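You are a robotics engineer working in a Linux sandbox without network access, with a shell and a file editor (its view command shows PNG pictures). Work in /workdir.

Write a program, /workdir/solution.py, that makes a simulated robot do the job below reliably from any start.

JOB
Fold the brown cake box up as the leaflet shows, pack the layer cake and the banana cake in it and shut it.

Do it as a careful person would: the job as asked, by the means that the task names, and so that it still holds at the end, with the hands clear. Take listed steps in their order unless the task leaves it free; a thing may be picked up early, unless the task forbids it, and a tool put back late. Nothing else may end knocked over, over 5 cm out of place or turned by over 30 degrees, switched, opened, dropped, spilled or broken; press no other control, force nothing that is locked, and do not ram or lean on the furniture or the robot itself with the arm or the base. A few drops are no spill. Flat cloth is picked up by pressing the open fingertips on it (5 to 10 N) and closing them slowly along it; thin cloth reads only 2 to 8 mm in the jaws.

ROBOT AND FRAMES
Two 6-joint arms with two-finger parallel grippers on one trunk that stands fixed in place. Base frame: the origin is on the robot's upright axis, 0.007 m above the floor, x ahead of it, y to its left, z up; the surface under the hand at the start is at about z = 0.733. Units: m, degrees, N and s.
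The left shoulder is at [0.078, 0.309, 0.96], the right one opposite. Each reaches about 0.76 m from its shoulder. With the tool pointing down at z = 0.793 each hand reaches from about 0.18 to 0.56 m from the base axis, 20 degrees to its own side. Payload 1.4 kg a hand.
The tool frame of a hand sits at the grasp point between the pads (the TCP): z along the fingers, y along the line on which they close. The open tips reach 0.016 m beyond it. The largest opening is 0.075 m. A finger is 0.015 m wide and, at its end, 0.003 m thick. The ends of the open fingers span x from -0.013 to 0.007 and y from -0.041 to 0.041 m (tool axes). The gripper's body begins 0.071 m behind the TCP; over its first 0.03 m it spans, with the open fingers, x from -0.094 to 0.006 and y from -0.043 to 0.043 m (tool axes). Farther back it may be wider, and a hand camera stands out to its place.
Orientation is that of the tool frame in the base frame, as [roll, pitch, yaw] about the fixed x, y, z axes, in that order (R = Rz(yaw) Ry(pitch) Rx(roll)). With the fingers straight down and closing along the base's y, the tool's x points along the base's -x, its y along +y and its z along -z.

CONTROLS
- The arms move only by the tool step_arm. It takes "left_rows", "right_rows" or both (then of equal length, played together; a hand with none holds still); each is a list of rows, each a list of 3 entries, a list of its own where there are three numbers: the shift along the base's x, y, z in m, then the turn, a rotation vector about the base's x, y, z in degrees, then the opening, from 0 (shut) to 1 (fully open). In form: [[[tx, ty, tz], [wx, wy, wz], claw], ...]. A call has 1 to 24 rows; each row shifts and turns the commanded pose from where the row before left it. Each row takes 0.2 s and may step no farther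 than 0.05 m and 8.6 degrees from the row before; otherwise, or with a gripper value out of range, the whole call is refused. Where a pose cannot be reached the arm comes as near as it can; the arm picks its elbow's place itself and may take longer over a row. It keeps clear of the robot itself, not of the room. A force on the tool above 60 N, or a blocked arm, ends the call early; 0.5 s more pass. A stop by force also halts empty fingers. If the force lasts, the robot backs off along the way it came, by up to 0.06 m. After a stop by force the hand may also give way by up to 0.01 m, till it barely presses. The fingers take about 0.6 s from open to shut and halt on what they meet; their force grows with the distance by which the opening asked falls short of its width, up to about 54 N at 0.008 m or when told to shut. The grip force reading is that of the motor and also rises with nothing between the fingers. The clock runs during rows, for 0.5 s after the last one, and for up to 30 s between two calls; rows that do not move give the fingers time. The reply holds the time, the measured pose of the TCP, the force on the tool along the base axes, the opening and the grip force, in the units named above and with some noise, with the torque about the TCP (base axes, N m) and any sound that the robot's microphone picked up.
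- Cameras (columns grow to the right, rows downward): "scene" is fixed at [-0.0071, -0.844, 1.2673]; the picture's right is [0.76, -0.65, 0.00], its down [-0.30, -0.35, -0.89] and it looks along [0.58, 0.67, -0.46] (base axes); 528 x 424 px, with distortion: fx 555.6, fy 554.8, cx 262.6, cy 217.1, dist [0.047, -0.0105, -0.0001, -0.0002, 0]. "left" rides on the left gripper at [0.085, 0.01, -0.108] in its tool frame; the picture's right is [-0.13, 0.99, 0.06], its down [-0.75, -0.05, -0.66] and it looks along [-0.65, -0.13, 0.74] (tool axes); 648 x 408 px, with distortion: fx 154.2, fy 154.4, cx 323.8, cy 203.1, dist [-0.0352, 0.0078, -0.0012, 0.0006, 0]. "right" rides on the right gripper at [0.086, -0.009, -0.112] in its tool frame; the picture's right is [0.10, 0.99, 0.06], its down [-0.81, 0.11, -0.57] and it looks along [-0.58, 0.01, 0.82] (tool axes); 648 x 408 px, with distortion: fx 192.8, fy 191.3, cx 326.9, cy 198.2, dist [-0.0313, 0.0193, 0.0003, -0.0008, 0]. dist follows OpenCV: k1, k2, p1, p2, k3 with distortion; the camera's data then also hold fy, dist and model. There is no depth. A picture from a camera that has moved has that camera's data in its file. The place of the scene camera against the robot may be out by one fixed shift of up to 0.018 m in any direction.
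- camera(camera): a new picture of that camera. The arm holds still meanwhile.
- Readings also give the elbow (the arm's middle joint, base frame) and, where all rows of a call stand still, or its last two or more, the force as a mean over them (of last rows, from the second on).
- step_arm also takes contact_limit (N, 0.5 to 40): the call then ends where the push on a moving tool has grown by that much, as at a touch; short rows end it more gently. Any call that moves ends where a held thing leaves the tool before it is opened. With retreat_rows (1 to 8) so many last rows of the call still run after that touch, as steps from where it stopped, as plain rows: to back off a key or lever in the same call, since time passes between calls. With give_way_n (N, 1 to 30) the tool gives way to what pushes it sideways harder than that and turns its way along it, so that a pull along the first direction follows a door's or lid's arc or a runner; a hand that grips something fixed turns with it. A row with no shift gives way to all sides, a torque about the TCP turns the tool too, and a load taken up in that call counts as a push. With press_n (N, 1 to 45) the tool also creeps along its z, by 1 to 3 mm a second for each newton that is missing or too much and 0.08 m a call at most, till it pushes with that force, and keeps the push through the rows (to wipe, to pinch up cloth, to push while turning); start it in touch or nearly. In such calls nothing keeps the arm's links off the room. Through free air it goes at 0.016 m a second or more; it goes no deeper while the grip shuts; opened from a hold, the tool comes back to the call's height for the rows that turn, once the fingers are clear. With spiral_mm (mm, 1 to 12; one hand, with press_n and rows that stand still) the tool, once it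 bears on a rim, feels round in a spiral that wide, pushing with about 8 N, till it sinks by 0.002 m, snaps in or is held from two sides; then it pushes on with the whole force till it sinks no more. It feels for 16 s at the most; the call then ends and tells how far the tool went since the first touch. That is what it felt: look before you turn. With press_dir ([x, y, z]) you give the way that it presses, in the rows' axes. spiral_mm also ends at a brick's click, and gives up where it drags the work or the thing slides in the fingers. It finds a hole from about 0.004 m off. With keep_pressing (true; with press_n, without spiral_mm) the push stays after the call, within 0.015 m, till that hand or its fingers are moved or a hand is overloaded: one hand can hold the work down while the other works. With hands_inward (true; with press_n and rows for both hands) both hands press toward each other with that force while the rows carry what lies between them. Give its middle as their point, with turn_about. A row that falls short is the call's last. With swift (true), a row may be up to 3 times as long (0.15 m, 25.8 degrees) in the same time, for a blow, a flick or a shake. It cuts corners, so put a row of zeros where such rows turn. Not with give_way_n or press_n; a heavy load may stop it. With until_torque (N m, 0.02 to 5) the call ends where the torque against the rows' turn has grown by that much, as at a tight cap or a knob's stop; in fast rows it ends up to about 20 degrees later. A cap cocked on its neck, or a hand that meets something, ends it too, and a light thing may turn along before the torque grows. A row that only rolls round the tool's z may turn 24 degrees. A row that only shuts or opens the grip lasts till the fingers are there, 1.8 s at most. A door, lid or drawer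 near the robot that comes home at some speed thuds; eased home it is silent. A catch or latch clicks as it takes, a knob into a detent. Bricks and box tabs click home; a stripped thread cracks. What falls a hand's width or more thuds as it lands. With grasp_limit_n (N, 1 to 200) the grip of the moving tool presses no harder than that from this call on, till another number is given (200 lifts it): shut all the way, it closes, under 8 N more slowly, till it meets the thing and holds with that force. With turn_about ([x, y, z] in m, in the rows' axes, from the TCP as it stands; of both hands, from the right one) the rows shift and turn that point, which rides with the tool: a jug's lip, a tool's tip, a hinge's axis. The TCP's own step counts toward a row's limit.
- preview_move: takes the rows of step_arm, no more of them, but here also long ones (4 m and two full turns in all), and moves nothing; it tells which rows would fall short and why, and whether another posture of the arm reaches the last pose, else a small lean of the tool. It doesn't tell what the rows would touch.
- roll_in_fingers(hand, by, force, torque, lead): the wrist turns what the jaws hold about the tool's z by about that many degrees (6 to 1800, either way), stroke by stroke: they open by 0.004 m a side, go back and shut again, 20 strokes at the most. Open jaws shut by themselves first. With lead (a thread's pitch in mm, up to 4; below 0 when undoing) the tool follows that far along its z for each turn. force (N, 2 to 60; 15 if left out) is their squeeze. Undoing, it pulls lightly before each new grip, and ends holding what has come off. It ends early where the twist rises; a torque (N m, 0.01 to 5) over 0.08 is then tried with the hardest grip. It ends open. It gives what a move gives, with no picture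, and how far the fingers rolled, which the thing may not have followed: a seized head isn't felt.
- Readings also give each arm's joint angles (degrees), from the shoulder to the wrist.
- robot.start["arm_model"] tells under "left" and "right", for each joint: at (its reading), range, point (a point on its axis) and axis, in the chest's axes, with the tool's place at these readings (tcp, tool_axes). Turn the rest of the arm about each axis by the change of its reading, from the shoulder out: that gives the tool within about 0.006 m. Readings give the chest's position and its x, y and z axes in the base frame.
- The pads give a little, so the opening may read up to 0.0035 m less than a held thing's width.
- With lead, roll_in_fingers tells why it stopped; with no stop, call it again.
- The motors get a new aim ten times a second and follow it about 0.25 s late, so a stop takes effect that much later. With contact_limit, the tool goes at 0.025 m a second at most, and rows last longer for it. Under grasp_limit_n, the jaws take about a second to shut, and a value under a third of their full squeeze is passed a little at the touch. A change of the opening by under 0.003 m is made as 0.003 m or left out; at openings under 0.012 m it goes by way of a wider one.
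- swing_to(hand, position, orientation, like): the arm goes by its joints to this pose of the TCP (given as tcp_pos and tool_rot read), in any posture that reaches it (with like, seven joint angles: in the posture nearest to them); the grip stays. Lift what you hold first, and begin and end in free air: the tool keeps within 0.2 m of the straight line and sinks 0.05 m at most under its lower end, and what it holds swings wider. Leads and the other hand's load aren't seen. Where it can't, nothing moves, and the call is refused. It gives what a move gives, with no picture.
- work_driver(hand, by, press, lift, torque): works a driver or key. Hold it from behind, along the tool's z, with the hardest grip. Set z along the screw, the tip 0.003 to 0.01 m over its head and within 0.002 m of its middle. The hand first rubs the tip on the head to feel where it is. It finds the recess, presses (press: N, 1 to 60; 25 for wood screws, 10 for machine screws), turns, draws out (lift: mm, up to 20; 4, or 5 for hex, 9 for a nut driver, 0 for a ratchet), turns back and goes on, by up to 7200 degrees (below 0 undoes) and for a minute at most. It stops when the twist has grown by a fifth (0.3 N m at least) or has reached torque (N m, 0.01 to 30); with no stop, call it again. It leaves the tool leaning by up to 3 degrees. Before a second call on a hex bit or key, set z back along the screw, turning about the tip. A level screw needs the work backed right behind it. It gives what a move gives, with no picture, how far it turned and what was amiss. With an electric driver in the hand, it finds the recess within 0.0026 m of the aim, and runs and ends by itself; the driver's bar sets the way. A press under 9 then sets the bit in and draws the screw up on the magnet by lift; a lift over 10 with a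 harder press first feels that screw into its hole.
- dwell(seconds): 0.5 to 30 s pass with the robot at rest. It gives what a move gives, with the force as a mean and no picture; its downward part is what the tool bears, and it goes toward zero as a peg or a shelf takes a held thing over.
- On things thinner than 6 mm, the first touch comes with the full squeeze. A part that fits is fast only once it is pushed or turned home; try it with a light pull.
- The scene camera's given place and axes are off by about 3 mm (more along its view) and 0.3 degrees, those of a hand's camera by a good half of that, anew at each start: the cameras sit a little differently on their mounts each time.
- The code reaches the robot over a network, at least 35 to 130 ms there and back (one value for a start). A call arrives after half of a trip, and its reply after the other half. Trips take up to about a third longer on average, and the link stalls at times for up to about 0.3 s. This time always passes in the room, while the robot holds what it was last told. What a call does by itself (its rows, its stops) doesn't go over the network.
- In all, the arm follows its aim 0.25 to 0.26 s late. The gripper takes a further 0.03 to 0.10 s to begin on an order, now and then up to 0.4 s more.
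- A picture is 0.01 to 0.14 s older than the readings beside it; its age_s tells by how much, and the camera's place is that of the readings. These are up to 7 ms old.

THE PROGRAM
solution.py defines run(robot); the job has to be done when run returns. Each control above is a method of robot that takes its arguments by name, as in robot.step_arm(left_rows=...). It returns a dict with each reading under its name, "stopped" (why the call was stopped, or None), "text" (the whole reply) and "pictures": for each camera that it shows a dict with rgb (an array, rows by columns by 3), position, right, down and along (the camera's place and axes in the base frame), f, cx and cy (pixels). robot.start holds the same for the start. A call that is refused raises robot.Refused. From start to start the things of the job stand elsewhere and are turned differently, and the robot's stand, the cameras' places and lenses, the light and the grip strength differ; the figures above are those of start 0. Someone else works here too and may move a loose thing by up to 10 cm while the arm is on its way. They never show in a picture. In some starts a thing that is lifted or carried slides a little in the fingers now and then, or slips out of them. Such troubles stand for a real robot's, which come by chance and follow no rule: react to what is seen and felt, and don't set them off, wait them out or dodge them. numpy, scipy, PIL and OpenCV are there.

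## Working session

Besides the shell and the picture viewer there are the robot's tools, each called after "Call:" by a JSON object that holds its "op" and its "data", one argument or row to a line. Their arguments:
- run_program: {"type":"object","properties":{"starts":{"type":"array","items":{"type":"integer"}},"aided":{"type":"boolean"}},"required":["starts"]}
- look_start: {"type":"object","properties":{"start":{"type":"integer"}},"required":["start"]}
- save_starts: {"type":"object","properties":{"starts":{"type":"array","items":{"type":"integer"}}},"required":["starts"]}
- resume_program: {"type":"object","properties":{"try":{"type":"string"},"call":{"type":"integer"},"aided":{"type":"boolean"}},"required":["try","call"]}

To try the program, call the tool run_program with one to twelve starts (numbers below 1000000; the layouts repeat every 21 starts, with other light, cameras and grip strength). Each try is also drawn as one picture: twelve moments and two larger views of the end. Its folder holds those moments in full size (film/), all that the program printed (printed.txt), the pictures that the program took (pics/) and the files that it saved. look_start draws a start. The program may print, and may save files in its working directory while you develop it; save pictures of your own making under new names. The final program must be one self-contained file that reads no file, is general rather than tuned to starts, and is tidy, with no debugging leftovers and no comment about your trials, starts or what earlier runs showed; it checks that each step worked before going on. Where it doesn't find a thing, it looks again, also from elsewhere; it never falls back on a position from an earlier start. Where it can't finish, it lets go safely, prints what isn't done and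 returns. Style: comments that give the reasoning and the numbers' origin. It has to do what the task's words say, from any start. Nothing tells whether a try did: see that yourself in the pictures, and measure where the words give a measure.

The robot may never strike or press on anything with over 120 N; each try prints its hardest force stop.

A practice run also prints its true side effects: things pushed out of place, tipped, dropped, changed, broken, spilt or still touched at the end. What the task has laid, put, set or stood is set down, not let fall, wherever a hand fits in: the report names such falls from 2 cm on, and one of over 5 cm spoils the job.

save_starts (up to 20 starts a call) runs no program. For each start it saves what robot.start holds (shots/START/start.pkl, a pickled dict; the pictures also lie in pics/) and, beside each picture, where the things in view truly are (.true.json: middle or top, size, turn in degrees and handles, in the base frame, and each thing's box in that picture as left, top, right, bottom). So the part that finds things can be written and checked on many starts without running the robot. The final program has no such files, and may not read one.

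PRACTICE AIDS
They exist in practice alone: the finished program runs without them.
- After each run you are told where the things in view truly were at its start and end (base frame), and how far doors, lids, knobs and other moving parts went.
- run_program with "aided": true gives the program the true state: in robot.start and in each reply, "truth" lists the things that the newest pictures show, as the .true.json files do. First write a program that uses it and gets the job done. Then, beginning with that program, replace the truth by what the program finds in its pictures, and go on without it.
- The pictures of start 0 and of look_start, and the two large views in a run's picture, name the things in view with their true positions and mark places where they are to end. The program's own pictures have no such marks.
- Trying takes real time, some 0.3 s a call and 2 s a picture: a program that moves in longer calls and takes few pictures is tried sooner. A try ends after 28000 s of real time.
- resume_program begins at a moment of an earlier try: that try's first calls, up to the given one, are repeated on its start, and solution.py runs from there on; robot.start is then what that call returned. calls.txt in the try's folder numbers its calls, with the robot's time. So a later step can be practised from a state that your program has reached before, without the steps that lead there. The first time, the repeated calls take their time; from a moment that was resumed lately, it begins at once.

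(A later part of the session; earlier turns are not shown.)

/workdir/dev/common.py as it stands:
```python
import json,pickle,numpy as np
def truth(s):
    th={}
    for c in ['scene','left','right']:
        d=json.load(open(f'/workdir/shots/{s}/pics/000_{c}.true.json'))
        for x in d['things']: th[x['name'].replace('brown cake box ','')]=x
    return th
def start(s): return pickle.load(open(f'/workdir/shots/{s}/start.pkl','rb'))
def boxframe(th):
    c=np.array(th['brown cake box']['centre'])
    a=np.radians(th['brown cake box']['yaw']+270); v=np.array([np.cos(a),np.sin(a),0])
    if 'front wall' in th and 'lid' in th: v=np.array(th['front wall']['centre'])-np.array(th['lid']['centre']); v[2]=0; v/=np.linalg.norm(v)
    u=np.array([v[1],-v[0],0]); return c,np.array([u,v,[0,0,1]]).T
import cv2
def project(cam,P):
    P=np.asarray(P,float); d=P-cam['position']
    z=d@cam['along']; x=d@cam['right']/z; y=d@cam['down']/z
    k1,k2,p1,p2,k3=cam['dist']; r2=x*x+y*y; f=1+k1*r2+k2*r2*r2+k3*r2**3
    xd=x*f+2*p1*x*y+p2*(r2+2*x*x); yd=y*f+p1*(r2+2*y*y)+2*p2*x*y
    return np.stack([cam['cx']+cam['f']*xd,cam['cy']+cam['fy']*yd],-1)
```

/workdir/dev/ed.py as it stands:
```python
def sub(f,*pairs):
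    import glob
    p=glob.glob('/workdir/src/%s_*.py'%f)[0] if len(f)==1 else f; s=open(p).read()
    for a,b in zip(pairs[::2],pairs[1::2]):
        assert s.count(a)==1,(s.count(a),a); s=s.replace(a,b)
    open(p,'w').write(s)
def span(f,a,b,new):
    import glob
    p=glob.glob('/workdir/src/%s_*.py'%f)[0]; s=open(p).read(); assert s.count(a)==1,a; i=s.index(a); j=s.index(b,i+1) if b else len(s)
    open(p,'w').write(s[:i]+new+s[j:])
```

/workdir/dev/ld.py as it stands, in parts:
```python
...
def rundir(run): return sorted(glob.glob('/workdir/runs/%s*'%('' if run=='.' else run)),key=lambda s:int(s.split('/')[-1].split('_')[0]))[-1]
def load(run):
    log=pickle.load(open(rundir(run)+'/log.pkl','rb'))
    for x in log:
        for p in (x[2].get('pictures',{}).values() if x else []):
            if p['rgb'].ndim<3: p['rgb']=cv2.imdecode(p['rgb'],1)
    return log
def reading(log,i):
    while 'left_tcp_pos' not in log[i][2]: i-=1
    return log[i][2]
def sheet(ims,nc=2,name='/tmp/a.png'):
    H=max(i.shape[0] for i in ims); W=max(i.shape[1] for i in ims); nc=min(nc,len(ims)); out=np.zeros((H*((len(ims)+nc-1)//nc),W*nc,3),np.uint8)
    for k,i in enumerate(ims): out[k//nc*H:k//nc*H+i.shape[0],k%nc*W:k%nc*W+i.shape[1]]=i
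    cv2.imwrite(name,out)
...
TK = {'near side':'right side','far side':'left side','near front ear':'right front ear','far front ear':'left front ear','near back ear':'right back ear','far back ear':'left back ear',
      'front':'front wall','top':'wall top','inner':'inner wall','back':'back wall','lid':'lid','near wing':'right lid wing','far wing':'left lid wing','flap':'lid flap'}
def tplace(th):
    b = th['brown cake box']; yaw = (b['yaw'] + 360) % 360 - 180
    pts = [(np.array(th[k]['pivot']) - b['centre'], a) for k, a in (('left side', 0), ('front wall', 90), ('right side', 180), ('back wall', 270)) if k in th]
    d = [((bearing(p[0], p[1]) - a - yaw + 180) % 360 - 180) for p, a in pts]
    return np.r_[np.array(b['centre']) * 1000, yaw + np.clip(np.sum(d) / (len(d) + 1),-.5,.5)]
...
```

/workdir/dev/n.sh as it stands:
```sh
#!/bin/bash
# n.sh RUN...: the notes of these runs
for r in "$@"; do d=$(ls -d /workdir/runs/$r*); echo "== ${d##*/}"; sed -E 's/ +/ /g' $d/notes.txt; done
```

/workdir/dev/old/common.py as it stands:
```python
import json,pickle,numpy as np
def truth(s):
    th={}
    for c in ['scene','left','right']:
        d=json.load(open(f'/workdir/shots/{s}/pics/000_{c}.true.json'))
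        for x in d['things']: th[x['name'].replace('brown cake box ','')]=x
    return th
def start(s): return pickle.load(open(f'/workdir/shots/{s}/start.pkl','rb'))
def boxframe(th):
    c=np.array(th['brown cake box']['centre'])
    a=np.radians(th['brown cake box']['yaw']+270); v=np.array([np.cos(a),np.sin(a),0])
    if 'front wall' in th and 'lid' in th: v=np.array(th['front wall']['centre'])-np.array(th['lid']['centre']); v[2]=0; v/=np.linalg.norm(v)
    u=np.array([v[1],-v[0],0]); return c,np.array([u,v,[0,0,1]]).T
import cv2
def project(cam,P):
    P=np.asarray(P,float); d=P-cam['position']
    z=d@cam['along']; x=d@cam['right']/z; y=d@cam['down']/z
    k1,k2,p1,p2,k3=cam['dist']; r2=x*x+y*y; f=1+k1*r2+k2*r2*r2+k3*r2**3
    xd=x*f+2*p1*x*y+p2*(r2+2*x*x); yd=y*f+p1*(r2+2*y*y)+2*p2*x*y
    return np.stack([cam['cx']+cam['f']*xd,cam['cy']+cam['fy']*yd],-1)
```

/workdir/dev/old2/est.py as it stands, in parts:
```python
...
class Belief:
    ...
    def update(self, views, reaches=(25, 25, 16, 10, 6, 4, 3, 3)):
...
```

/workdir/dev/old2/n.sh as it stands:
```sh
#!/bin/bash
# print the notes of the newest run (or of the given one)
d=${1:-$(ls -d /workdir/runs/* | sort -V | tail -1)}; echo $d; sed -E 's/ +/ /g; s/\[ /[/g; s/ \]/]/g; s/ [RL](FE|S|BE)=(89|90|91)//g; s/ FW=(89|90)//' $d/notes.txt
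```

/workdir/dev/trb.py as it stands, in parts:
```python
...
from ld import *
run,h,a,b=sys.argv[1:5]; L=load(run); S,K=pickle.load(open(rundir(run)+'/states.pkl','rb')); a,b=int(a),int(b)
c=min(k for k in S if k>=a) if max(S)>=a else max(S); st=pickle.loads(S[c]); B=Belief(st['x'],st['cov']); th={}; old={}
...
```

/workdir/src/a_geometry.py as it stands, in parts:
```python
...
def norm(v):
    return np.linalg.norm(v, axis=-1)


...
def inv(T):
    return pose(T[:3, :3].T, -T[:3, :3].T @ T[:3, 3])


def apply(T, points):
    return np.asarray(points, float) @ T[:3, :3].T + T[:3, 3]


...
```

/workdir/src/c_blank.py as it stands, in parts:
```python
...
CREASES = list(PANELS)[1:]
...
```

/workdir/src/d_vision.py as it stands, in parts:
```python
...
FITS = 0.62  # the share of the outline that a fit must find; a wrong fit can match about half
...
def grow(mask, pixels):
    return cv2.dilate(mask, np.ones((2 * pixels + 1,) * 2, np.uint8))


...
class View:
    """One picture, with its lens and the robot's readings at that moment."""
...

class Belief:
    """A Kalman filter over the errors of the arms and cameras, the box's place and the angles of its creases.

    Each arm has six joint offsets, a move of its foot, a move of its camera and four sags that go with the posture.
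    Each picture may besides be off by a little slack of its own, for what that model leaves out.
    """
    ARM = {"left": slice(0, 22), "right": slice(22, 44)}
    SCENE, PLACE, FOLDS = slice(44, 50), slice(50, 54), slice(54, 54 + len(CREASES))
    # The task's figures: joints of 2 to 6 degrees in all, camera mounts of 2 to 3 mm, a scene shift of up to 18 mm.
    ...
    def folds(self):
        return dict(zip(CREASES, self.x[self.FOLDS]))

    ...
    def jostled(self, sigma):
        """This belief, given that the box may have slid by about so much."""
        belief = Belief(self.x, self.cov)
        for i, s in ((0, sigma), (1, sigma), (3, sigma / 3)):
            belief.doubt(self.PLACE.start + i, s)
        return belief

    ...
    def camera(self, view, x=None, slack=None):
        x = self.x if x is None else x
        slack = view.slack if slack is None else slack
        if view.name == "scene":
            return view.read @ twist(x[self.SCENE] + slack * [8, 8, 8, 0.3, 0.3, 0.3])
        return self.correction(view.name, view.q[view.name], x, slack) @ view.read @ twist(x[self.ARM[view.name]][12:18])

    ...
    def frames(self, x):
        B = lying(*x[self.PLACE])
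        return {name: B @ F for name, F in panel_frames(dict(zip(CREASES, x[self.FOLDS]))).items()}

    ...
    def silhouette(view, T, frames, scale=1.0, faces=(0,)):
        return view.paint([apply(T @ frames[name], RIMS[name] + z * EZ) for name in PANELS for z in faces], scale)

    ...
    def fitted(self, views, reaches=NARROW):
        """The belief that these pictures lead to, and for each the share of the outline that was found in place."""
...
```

View /tmp/a.png

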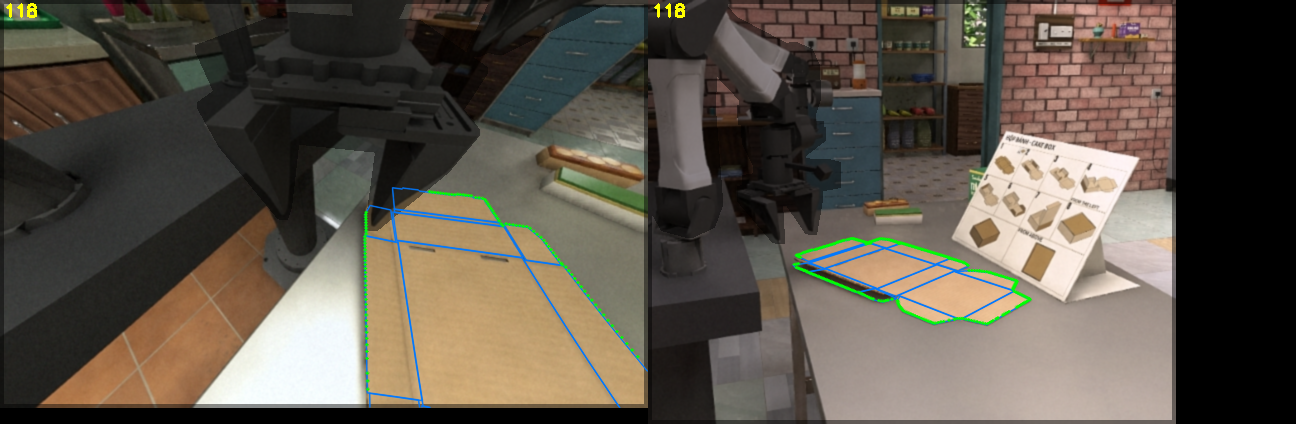

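```bash
cd /workdir/dev; export OMP_NUM_THREADS=1; cat > t_sig.py <<'E'
"""t_sig.py RUN...: errors of recorded looks against the filter's own doubt"""
from ld import *
from multiprocessing import Pool
cv2.setNumThreads(1)
def one(run):
    L=load(run); S,K=pickle.load(open(rundir(run)+'/states.pkl','rb')); off=pickle.loads(S[max(S)])['off']; out=[]; th={}
    for c,x in enumerate(L):
        if x: th.update({x['name'].replace('brown cake box ',''):x for x in x[2].get('truth',[])})
        if c not in K or 'scene' not in L[c][2].get('pictures',{}) or L[c-1][0]!='camera': continue
        vs=[View(n,p,reading(L,i)) for i in (c-1,c) for n,p in L[i][2]['pictures'].items()]
        b0=Belief(*K[c]); b,sh=b0.jostled(10).fitted(vs); s=np.sqrt(np.diag(b.cov)); s0=np.sqrt(np.diag(b0.cov))
        if sh[0]<FITS: continue
        e=b.place-tplace(th)-off; k=s0[54:].argmax(); n=CREASES[k]; eye=apply(inv(b.box),b.camera(vs[0])[:3,3])
        out.append('%d e%.0f/%.1f'%(c,norm(e[:2]),norm(s[50:52]))+(' %s%.0f%+.0f/%.1f @%d,%d,%d'%(''.join(w[0] for w in n.split()),th[TK[n]]['now'],b.folds[n]-th[TK[n]]['now'],s[54+k],*eye) if s0[54+k]>5 else ''))
    return run+' '+' | '.join(out)
with Pool(2) as P: print(*P.map(one,sys.argv[1:]),sep='\n')
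E
python3 t_sig.py 047_start1 047_start3 047_start0 047_start4
```

```text
047_start1 91 e1/1.7 | 104 e3/1.8 ns16-3/0.6 @-183,-30,222 | 118 e15/1.9 ns27-19/0.8 @-196,-34,227 | 132 e0/1.7 ns12-2/0.6 @-171,-25,226 | 145 e9/1.8 ns20-16/0.7 @-190,-35,225 | 159 e16/1.9 ns31-24/0.8 @-192,-31,225 | 173 e3/1.8 ns13-2/0.6 @-172,-30,224 | 187 e8/1.8 ns20-17/0.8 @-186,-29,227 | 201 e16/1.8 ns26-23/0.8 @-190,-32,226 | 214 e1/1.7 ns13-2/0.6 @-166,-27,224 | 228 e12/1.9 ns20-18/0.8 @-194,-33,225 | 240 e2/1.7 ns11-2/0.6 @-171,-26,227
047_start3 84 e3/1.5 | 98 e2/1.6 ns16+3/0.9 @-190,33,227 | 112 e3/1.7 ns26+2/0.7 @-188,35,225 | 127 e0/2.0 ns64-1/0.6 @-29,32,226 | 137 e1/1.6 | 140 e1/2.1 | 156 e1/2.1 ns85+1/0.6 @-14,33,225 | 166 e1/1.6 nfe-9+22/0.9 @-68,-69,226 | 169 e1/1.9 | 180 e0/2.1 fs18-1/2.2 @130,22,225 | 193 e0/2.0 fs28+2/1.4 @128,22,225 | 211 e1/2.0 fs66+1/0.7 @10,28,225 | 226 e2/2.6 fs79+2/0.6 @25,38,224
047_start0 83 e3/1.5 | 97 e3/1.6 ns15-2/0.8 @-198,40,227 | 111 e4/1.7 ns25+0/0.7 @-197,40,226 | 127 e1/2.6 ns66-1/2.0 @-27,44,227 | 137 e2/1.5 | 140 e2/2.0 | 156 e2/2.4 ns84+0/1.4 @-19,40,229 | 170 e2/2.2 ns87-1/1.2 @-23,37,231 | 181 e1/1.5 | 184 e2/1.8 | 198 e2/1.8 fs13-0/0.9 @130,30,229 | 213 e3/1.9 fs21-1/0.9 @139,29,226 | 230 e3/2.6 fs63-1/1.4 @10,41,227 | 245 e4/2.7 fs77+2/0.8 @20,44,228 | 262 e4/2.1 fs83+1/0.6 @27,45,227
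047_start4 92 e4/1.5 | 106 e5/1.6 ns12-2/0.8 @-200,35,232 | 119 e3/1.7 ns23+2/0.6 @-198,38,232 | 135 e2/2.0 ns62-3/0.6 @-35,35,233 | 145 e1/1.7 | 148 e2/2.4 | 164 e4/2.2 ns84-3/0.7 @-23,38,233 | 180 e2/2.3 ns88-2/1.0 @-28,37,232 | 190 e2/1.6 | 193 e1/1.5 | 207 e1/1.6 fs15-0/0.6 @117,25,233 | 221 e1/1.6 fs24-0/0.7 @140,27,232 | 241 e1/1.8 fs66+0/1.4 @1,34,233 | 259 e3/1.7 fs75+1/0.7 @41,45,230 | 274 e2/1.7 fs82+2/0.6 @31,44,228 | 288 e2/2.0 fs87+3/0.6 @-18,27,230 | 295 e0/1.8 fbe-12-1/0.7 @-52,-143,232 | 308 e3/1.3 nbe-15+0/0.4 @-105,-140,232 | 337 e0/1.7 | 343 e3/1.4 ffe-12-1/1.0 @-41,176,233 | 359 e1/1.4 nfe-15+1/0.4 @-93,177,233 | 373 e2/1.6 | 392 e2/1.7 t1+1/0.9 @-45,233,232 | 403 e1/1.7 t1+1/0.9 @-44,235,231 | 417 e4/1.7 t4+3/0.9 @-47,235,231 | 429 e2/1.7 t6+5/0.9 @-45,232,232 | 484 e2/1.9 | 498 e3/1.9 fw5+0/0.7 @109,-192,232 | 512 e1/1.9 fw18-1/0.9 @120,-189,230 | 526 e2/1.8 fw26-1/0.9 @134,-190,233 | 543 e1/1.9 fw66-0/0.9 @1,-194,232 | 559 e2/1.9 fw97+1/0.6 @-5,-192,230 | 570 e3/1.8 | 573 e3/1.6 | 587 e0/1.7 nw15+3/0.9 @-198,-194,232 | 600 e5/1.7 nw28-1/0.7 @-189,-190,230 | 618 e1/2.0 nw63+0/1.3 @-31,-197,230 | 634 e1/2.1 nw93+1/0.9 @-18,-190,230 | 637 e4/1.9 | 649 e1/2.1 f17-0/1.3 @-42,-400,233 | 663 e3/2.5 f26+6/1.9 @-42,-405,231 | 681 e4/1.9 f66+1/1.5 @-46,-226,230 | 695 e3/1.8 | 716 e2/1.7 b8+32/1.0 @-89,107,232 | 719 e2/1.7 | 741 e2/1.7 | 744 e3/1.7 | 769 e2/1.6 | 772 e2/1.7 | 831 e24/3.9 l62-26/3.5 @-81,107,240
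```

```bash
cd /workdir/dev; export OMP_NUM_THREADS=1; cat > /tmp/dk.py <<'E'
import sys; sys.path.insert(0,'/workdir/dev')
from ld import *
ims=[]; cache={}
for a in sys.argv[1:]:
    run,c=a.split(':'); k=c.endswith('s'); c=int(c.rstrip('s'))
    if run not in cache: cache[run]=load(run),pickle.load(open(rundir(run)+'/states.pkl','rb'))[1]
    L,K=cache[run]; vs=[View(n,p,reading(L,i)) for i in (c-1,c) for n,p in L[i][2]['pictures'].items()]
    b,sh=Belief(*K[c]).jostled(10).fitted(vs); v=vs[k]; m=b.silhouette(v,inv(b.camera(v)),b.frames(b.x)); ys,xs=np.nonzero(grow(m,8))
    light=v.rgb.sum(-1); rel=light/np.median(light[(m>0)&(v.card>.5)]); im=v.lens['rgb'][...,::-1]
    cls=np.uint8(np.where((v.card>.5)[...,None],np.array([(255,0,0),(255,255,0),(0,255,0),(0,255,255),(200,200,200)])[np.digitize(rel,(.25,.35,.45,.6))],0))
    for i in (im,cls):
        i=i[ys.min():ys.max(),xs.min():xs.max()]; s=min(380/i.shape[1],220/i.shape[0]); ims.append(cv2.resize(i if k else i[::-1,::-1],None,fx=s,fy=s,interpolation=cv2.INTER_NEAREST))
sheet(ims,4)
E
python3 /tmp/dk.py 047_start1:118s 047_start1:145s 047_start3:112s 047_start3:127s 047_start4:119 047_start4:663 047_start4:716 047_start4:716s 047_start4:429 047_start0:127s
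```

```text
(no output)
```

View /tmp/a.png

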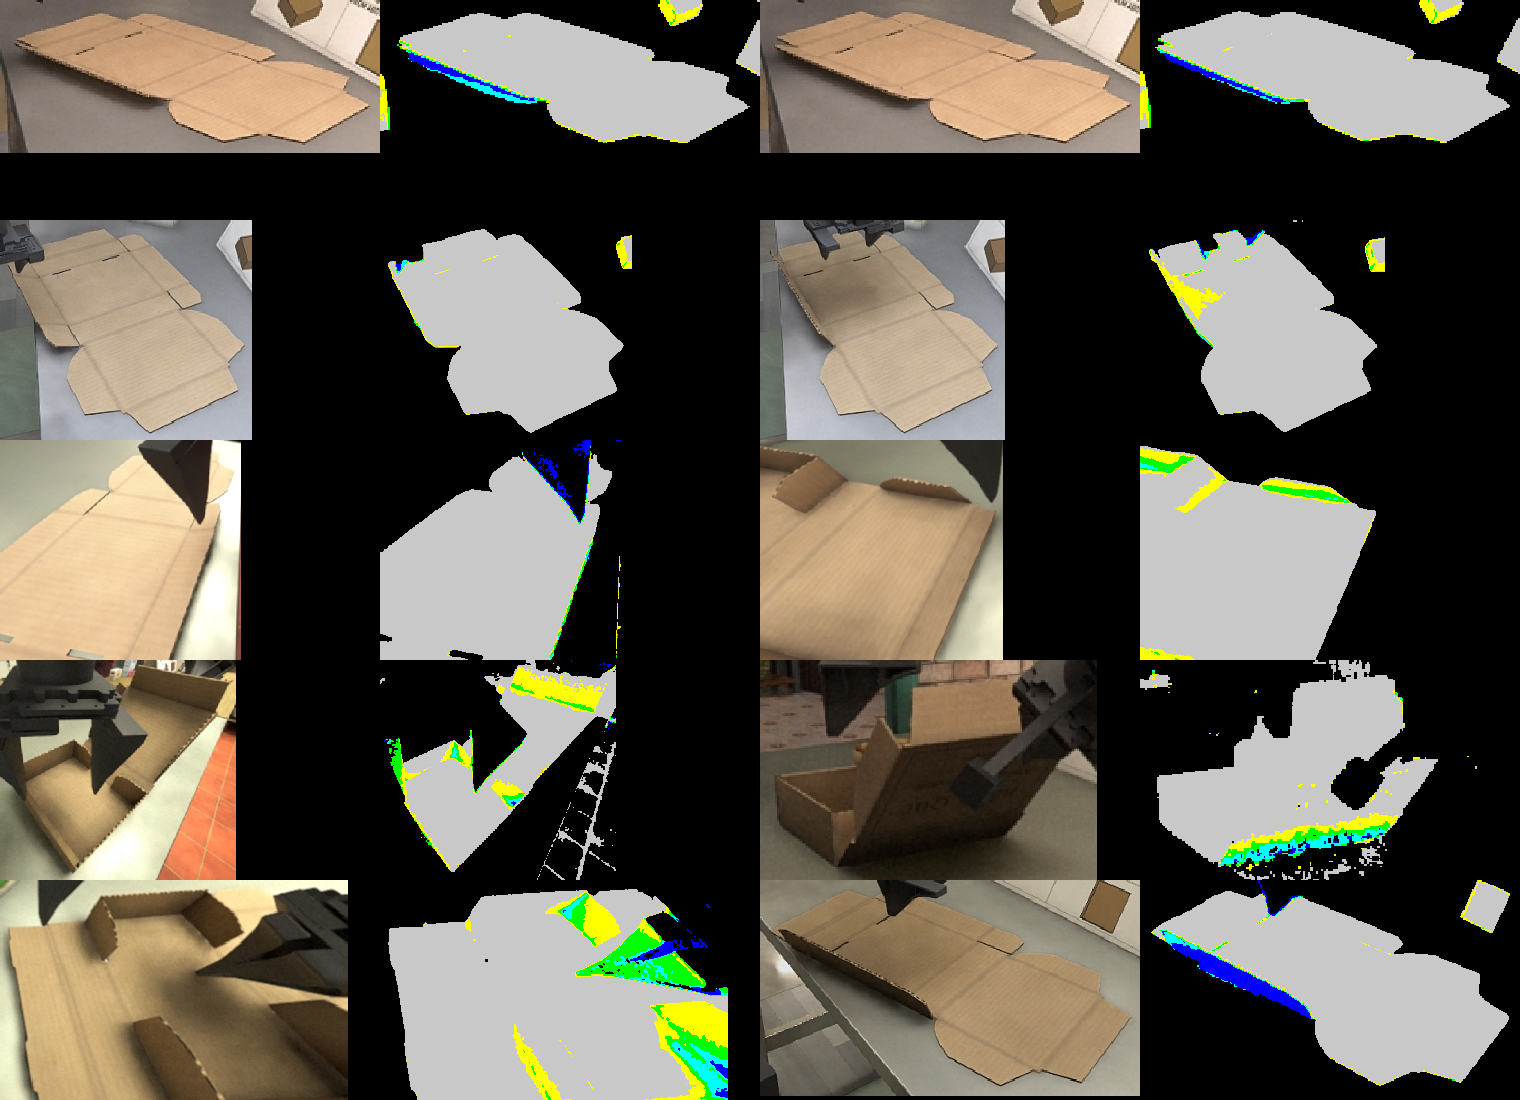

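```bash
cd /workdir/dev; export OMP_NUM_THREADS=1; sed -i "s/exec(sys.argv.pop(1))/import ld; exec(sys.argv.pop(1),vars(ld))/" t_err.py; for v in "VAR=0;GL=.45" "VAR=1;GL=.45" "VAR=3;GL=.45"; do echo $v; python3 -W ignore t_err.py "$v" 047_start4 047_start1 047_start3 047_start0 045_start7 044_start5 2>&1 | tail -6; done
```

```text
VAR=0;GL=.45
047_start4 n47 e2.5 a2.1 sh[90. 92.] 106(87) e5 ns12-2 | 308(70) e3 nbe-15+0 | 429(97) e2 t6+5 | 600(94) e5 nw28-1 | 663(96) e3 f26+6 | 716(66) e2 b8+0 | 719(71) e2 nbe90+0 | 744(68) e3 nbe90+0 | 769(70) e2 nbe90+0 | 772(62) e2 nbe90+0
047_start1 n12 e9.2 a14.6 sh[97. 96.] 118(97) e15 ns27-19 | 145(97) e9 ns20-16 | 159(85) e16 ns31-24 | 187(93) e8 ns20-17 | 201(95) e16 ns26-23 | 228(94) e12 ns20-18
047_start3 n12 e1.6 a7.8 sh[89. 96.] 166(86) e1 nfe-9+22
047_start0 n13 e2.3 a1.0 sh[88. 90.] 230(67) e3 fs63-1
045_start7 n25 e6.7 a2.8 sh[94. 90.] 341(99) e2 t7+7 | 547(89) e2 f17+4 | 616(91) e11 b9+0 | 619(96) e11 l6+0 | 642(95) e13 l6+0 | 645(92) e13 l6+0 | 667(91) e13 l6+0 | 687(91) e13 l6+0 | 690(95) e11 nbe90+0 | 751(85) e4 l94-4
044_start5 n48 e4.3 a2.3 sh[93. 93.] 252(94) e2 nbe-10+7 | 345(92) e1 t8+5 | 573(89) e2 f29+5 | 625(83) e8 b8+0 | 628(81) e9 l6+0 | 654(85) e9 nbe90+0 | 657(85) e10 nbe90+0 | 680(81) e9 nbe90+0 | 692(88) e9 ffe90+0 | 704(85) e9 ffe90+0 | 716(88) e10 ffe90+0 | 729(83) e9 ffe90+0
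VAR=1;GL=.45
047_start4 n47 e2.3 a2.0 sh[91. 71.] 106(92) e5 ns12-1 | 308(71) e4 nbe-15+0 | 429(98) e2 t6+4 | 600(96) e1 nw28+4 | 663(97) e3 f26+6 | 716(70) e2 b8+0 | 719(69) e1 nbe90+0 | 744(68) e3 nbe90+0 | 769(70) e2 nbe90+0 | 772(64) e2 nbe90+0
047_start1 n12 e1.8 a1.7 sh[98. 98.] 
047_start3 n12 e1.7 a7.9 sh[91. 96.] 98(97) e3 ns16+4 | 166(88) e1 nfe-9+22
047_start0 n13 e2.3 a1.7 sh[88. 72.] 
045_start7 n25 e6.8 a2.7 sh[94. 85.] 341(99) e2 t7+7 | 547(89) e2 f17+4 | 616(90) e11 b9+0 | 619(96) e11 l6+0 | 642(96) e13 l6+0 | 645(94) e13 l6+0 | 667(92) e13 l6+0 | 687(91) e13 l6+0 | 690(94) e11 nbe90+0 | 751(86) e4 l94-4
044_start5 n48 e4.3 a2.4 sh[91. 86.] 252(93) e2 nbe-10+7 | 345(92) e0 t8+5 | 388(67) e3 nbe90+0 | 404(69) e3 fw17+1 | 573(87) e3 f29+6 | 625(82) e8 b8+0 | 628(85) e9 l6+0 | 654(87) e9 nbe90+0 | 657(86) e10 nbe90+0 | 680(84) e9 nbe90+0 | 692(88) e9 ffe90+0 | 704(86) e9 ffe90+0 | 716(86) e10 ffe90+0 | 729(86) e9 ffe90+0
VAR=3;GL=.45
047_start4 n47 e2.3 a2.0 sh[91. 92.] 106(88) e5 ns12-2 | 308(71) e3 nbe-15+0 | 429(98) e2 t6+5 | 600(97) e1 nw28-4 | 663(98) e3 f26+6 | 716(70) e2 b8+0 | 719(70) e2 nbe90+0 | 744(67) e3 nbe90+0 | 769(70) e2 nbe90+0 | 772(66) e2 nbe90+0
047_start1 n12 e1.9 a2.0 sh[98. 98.] 
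047_start3 n12 e1.6 a7.8 sh[91. 96.] 166(87) e1 nfe-9+21
047_start0 n13 e2.3 a1.4 sh[90. 91.] 230(69) e2 fs63-0
045_start7 n25 e6.8 a2.7 sh[94. 90.] 341(99) e2 t7+7 | 547(89) e2 f17+4 | 616(95) e11 b9+0 | 619(97) e12 l6+0 | 642(96) e13 l6+0 | 645(92) e13 l6+0 | 667(91) e13 l6+0 | 687(92) e13 l6+0 | 690(94) e11 nbe90+0 | 751(87) e4 l94-4
044_start5 n48 e4.3 a2.4 sh[93. 94.] 252(94) e2 nbe-10+7 | 345(92) e1 t8+5 | 573(89) e3 f29+6 | 625(82) e8 b8+0 | 628(81) e9 l6+0 | 654(83) e9 nbe90+0 | 657(87) e10 nbe90+0 | 680(82) e9 nbe90+0 | 692(85) e9 ffe90+0 | 704(85) e9 ffe90+0 | 716(84) e10 ffe90+0 | 729(85) e9 ffe90+0
```

```bash
cd /workdir/dev; export OMP_NUM_THREADS=1; python3 - <<'E'
from ed import *
span('d','''        # Light from the card makes deep''','''class Belief''','''        # Light from the card makes deep shadows brown. They cannot be told from its underside, so both are left out.
        light = self.rgb.sum(-1)
        gloom = np.uint8((self.card > 0.5) & (light < 0.4 * np.average(light, weights=self.card * region + 1e-9)))
        self.clear *= 1 - grow(cv2.morphologyEx(gloom, cv2.MORPH_OPEN, np.ones((2, 2))), 1)
        self.votes = cv2.resize((2 * self.card - 1) * self.clear, (self.shape[1] // 2, self.shape[0] // 2), interpolation=cv2.INTER_AREA)


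''')
E
python3 ov2.py 047_start4:772 047_start4:308 047_start0:230 047_start4:831s; ./n.sh 047_start4 | tail -2 | cut -c1-1200
```

```text
772 [66. 96.] [457.1  15.7 746.6   0.3] 87 82 98 40 6 66 87 90 90 93 89 90 88 99
308 [70. 86.] [ 319.8 -165.6  746.6    2. ] 0 0 0 0 0 0 87 -15 -15 0 90 -14 90 0
230 [69. 89.] [ 386.8 -154.2  738.2    0.3] 0 0 0 0 0 0 88 -13 -13 0 64 -1 -3 0
831 [66. 80.] [454.4  96.6 746.6  -3.6] 87 82 98 120 30 97 87 90 90 93 89 90 88 99
[895] <772 63,95 0,2,0> hold_front: IN=88 push_lid: BA=90 LI=19 () stand_back_wall: push_lid: TO=91 LI=60 tuck_flap: BA=87 LI=67 box454,19,749,0 ban452,47,766,0 (nbe=100 fbe=97 BA=56 LI=63 FL=172 box475,79,749,-6 lay469,43,766,0 ban474,105,766,0) press_home: nbe=90 fbe=90 BA=66 LI=33 box447,127,766,-8 t8 lay441,93,787,8 ban448,154,780,8 <831 68,79 0,-24,0 BA~114 LI~37 FL~70> push_lid: BA=38 LI=41 FL=104 box453,98,749,-4 lay445,63,766,0 ban450,125,766,0 () stand_back_wall: push_lid: BA=29 LI=51 FL=110 tuck_flap: BA=0 LI=30 nw=100 FL=99 box471,142,749,-5 lay462,105,766,0 ban468,168,766,0 () press_home: <886 FAIL 36,62,35,35,59,47,64 -12,30,0 BA~90 LI~90 FL~90> <889 FAIL 48,51,36,50,47,36,51 -12,30,0 BA~90 LI~90 FL~90> <892 FAIL 53,55,51,53,53,51,51 -12,30,0 BA~90 LI~90 FL~90> <895 FAIL 58,52,56,59,64,60,55 -12,30,0 BA~90 LI~90 FL~90> FAILED the box does not look as it should BA=4 LI=22 nw=93 FL=64 box464,74,749,-4 lay456,41,766,0 ban461,101,766,0
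[905] LIMIT(rest/travel J4 15) END LI=27 FL=84 box463,63,749,-5 lay454,31,766,0 ban460,90,766,0 cpu 32
```

View /tmp/a.png

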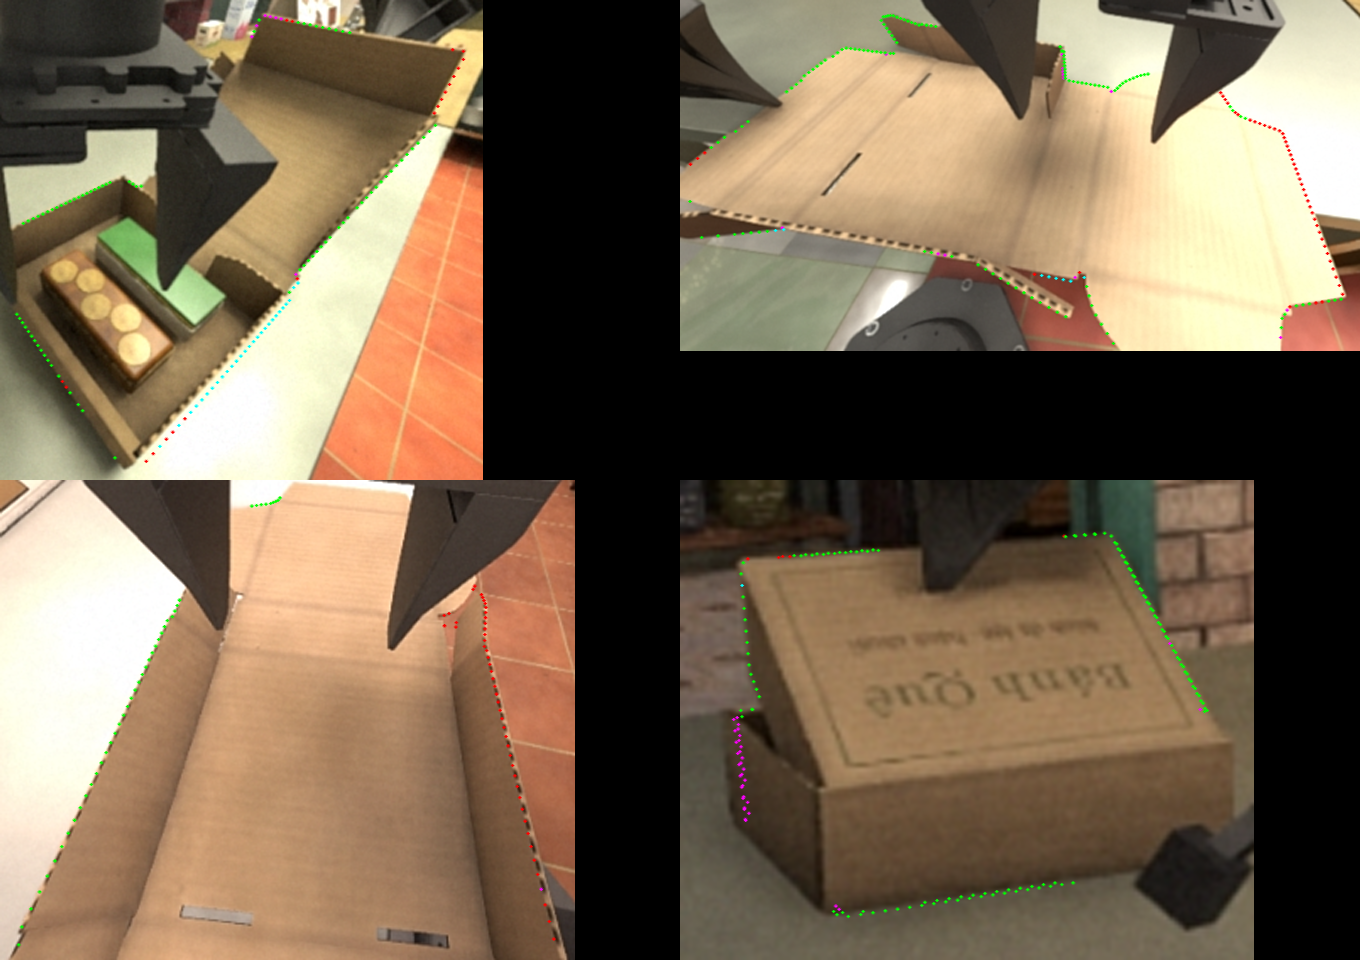

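```bash
cd /workdir/dev; export OMP_NUM_THREADS=1; python3 tr.py 047_start4 left 790 828 back lid flap "near wing" "far wing" | grep -v ' st w'; echo; python3 tr.py 045_start7 left 708 750 back lid flap "near wing" "far wing"| grep -v ' st w'; python3 pic.py 047_start4 797s 799s 803s 809s
```

```text
792 2 g30 w30 0N -9,151,37 -16,133,61 F 3,-1,-1 | 90 60 66 93 97  
793 3 g30 w30 0N -6,150,117 -12,132,140 F 0,1,2 | 90 60 66 93 97  
794 8 g65 w65 0N -4,80,142 -4,15,139 F 8,-5,2 | 90 60 66 93 97  
795 3 g65 w65 0N 9,74,120 9,9,118 F 1,-1,0 | 90 60 66 93 97  
799 2 g60 w62 0N 12,71,116 12,9,119 F -2,1,-1 | 90 60 72 93 97  
801 2 g55 w55 1N 10,64,114 10,10,120 F -1,0,0 | 90 59 86 93 97  
803 1 g48 w49 1N 10,57,114 10,9,123 F -1,-1,-1 | 90 58 98 93 97  
805 1 g45 w45 1N 10,52,113 10,8,123 F -1,-1,-1 | 89 57 108 93 97  
807 1 g45 w45 1N 7,51,113 7,7,123 F 1,-2,-2 | 89 57 110 93 97  
809 2 g46 w45 1N 13,53,95 12,11,111 F -2,-1,-2 | 89 63 113 93 97  
811 2 g47 w45 1N 19,56,84 19,16,104 F -7,1,0 | 89 68 114 93 97  
813 2 g47 w47 1N 14,58,70 13,18,95 F -1,-1,-1 | 89 71 113 93 97  
815 1 g49 w48 2N 13,59,63 13,20,90 F 0,0,-2 | 90 74 113 93 97  
817 1 g51 w51 2N 18,63,55 17,22,85 F -4,1,-2 | 90 77 109 93 97  
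819 4 g75 w75 0N 4,90,71 4,27,111 F 1,0,1 | 87 67 66 93 97 d0,5,0,1 
820 2 g0 w44 51N 6,5,152 5,-35,172 F 0,1,-3 | 80 37 105 93 97 d2,17,0,-4 
821 2 g0 w44 50N 11,-7,147 10,-44,171 F -1,0,-17 | 62 60 107 93 97 d4,18,0,-4 
822 3 g0 w44 48N 5,-8,144 4,-44,170 F 7,-1,-23 | 62 60 108 92 97 d4,18,0,-4 
823 1 g0 w43 48N 8,-10,143 6,-45,169 F 6,-2,-26 | 62 60 110 92 97 d4,18,0,-4 
824 1 g0 w8 38N 16,-71,121 15,-78,126 F -4,3,-13 | 57 63 172 92 97 d22,64,0,-6 
825 1 g0 w7 53N 12,-72,121 12,-78,125 F 1,3,-16 | 57 63 172 92 97 d21,65,0,-6 
826 dw w7 52N 15,-72,122 15,-78,126 F -2,4,-16 | 56 63 172 92 97 d21,65,0,-6 
827 4 g0 w7 52N 15,-69,151 16,-75,154 F 0,1,6 | 66 33 172 92 97 d-7,113,17,-8 

708 3 g30 w30 0N -5,103,32 -11,85,55 F -1,-3,-1 | 90 17 66 96 98 d1,-2,0,0 
712 2 g30 w30 0N -6,153,36 -13,135,60 F -3,1,4 | 90 57 66 96 98 d1,-3,0,0 
713 3 g30 w30 0N -8,153,117 -14,135,140 F 0,1,2 | 90 57 66 96 98 d1,-3,0,0 
714 8 g65 w65 0N -3,81,142 -4,17,139 F 9,-6,2 | 90 57 66 96 98 d1,-3,0,0 
715 3 g65 w64 0N -5,84,116 -5,20,112 F 11,-7,2 | 90 58 69 96 98 d1,-3,0,0 
719 2 g60 w62 0N 12,72,117 12,11,120 F -5,2,-1 | 90 59 73 96 98 d1,-3,0,0 
721 2 g55 w55 0N -5,75,110 -4,20,115 F 7,-5,1 | 88 60 84 96 98 d1,-3,0,0 
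723 1 g48 w48 0N -9,67,108 -8,19,115 F 10,-6,1 | 88 60 98 96 98 d1,-3,0,0 
725 1 g45 w44 1N 6,54,113 7,11,123 F -1,0,-3 | 87 60 107 96 98 d1,-3,0,0 
727 1 g45 w44 1N 7,51,114 8,7,124 F -2,0,-2 | 85 62 108 96 98 d4,-2,0,-1 
729 2 g46 w44 1N 7,57,93 8,16,108 F -1,-1,-2 | 85 70 110 96 98 d5,-2,0,-1 
731 2 g47 w48 1N 6,62,78 8,19,99 F -1,-1,-1 | 86 75 108 96 98 d6,-2,0,-2 
733 2 g47 w48 0N 7,65,69 8,24,93 F -2,0,0 | 86 78 107 96 98 d6,-3,0,-2 
735 1 g49 w48 0N -1,68,60 0,28,86 F 7,-2,-2 | 86 80 106 96 98 d6,-3,0,-2 
737 1 g51 w51 1N 2,69,52 4,28,81 F 2,-3,-1 | 87 83 103 96 98 d7,-3,0,-2 
739 4 g75 w75 0N -15,98,67 -12,34,106 F 7,-2,1 | 87 81 93 96 98 d7,-2,0,-2 
740 2 g0 w0 36N -14,30,132 -14,30,132 F 6,-4,1 | 87 81 93 96 98 d7,-2,0,-2 
741 2 g0 w0 37N -4,39,85 -4,39,85 F -2,0,-2 | 87 82 93 96 98 d7,-2,0,-2 
742 2 g0 w0 36N -6,42,67 -6,42,67 F -1,0,0 | 87 89 90 95 97 d7,-2,0,-2 
743 1 g0 w0 36N -13,45,52 -13,45,52 F 4,-3,-1 | 88 94 86 95 97 d7,-2,0,-2 
744 1 g0 w0 36N -7,42,56 -7,42,56 F -1,0,-1 | 88 94 86 95 97 d7,-2,0,-2 
745 1 g0 w0 36N -8,42,55 -8,42,55 F 0,0,-2 | 88 94 86 95 97 d7,-2,0,-2 
746 dw w0 36N -8,42,55 -8,42,55 F 0,-1,-2 | 88 94 86 95 97 d7,-2,0,-2 
747 4 g0 w0 36N -20,47,159 -20,47,159 F 8,-4,3 | 88 94 86 95 97 d7,-2,0,-3 
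749 4 g75 w75 0N -14,208,104 -31,135,104 F 6,-2,1 | 88 94 86 95 97 d7,-2,0,-3 
```

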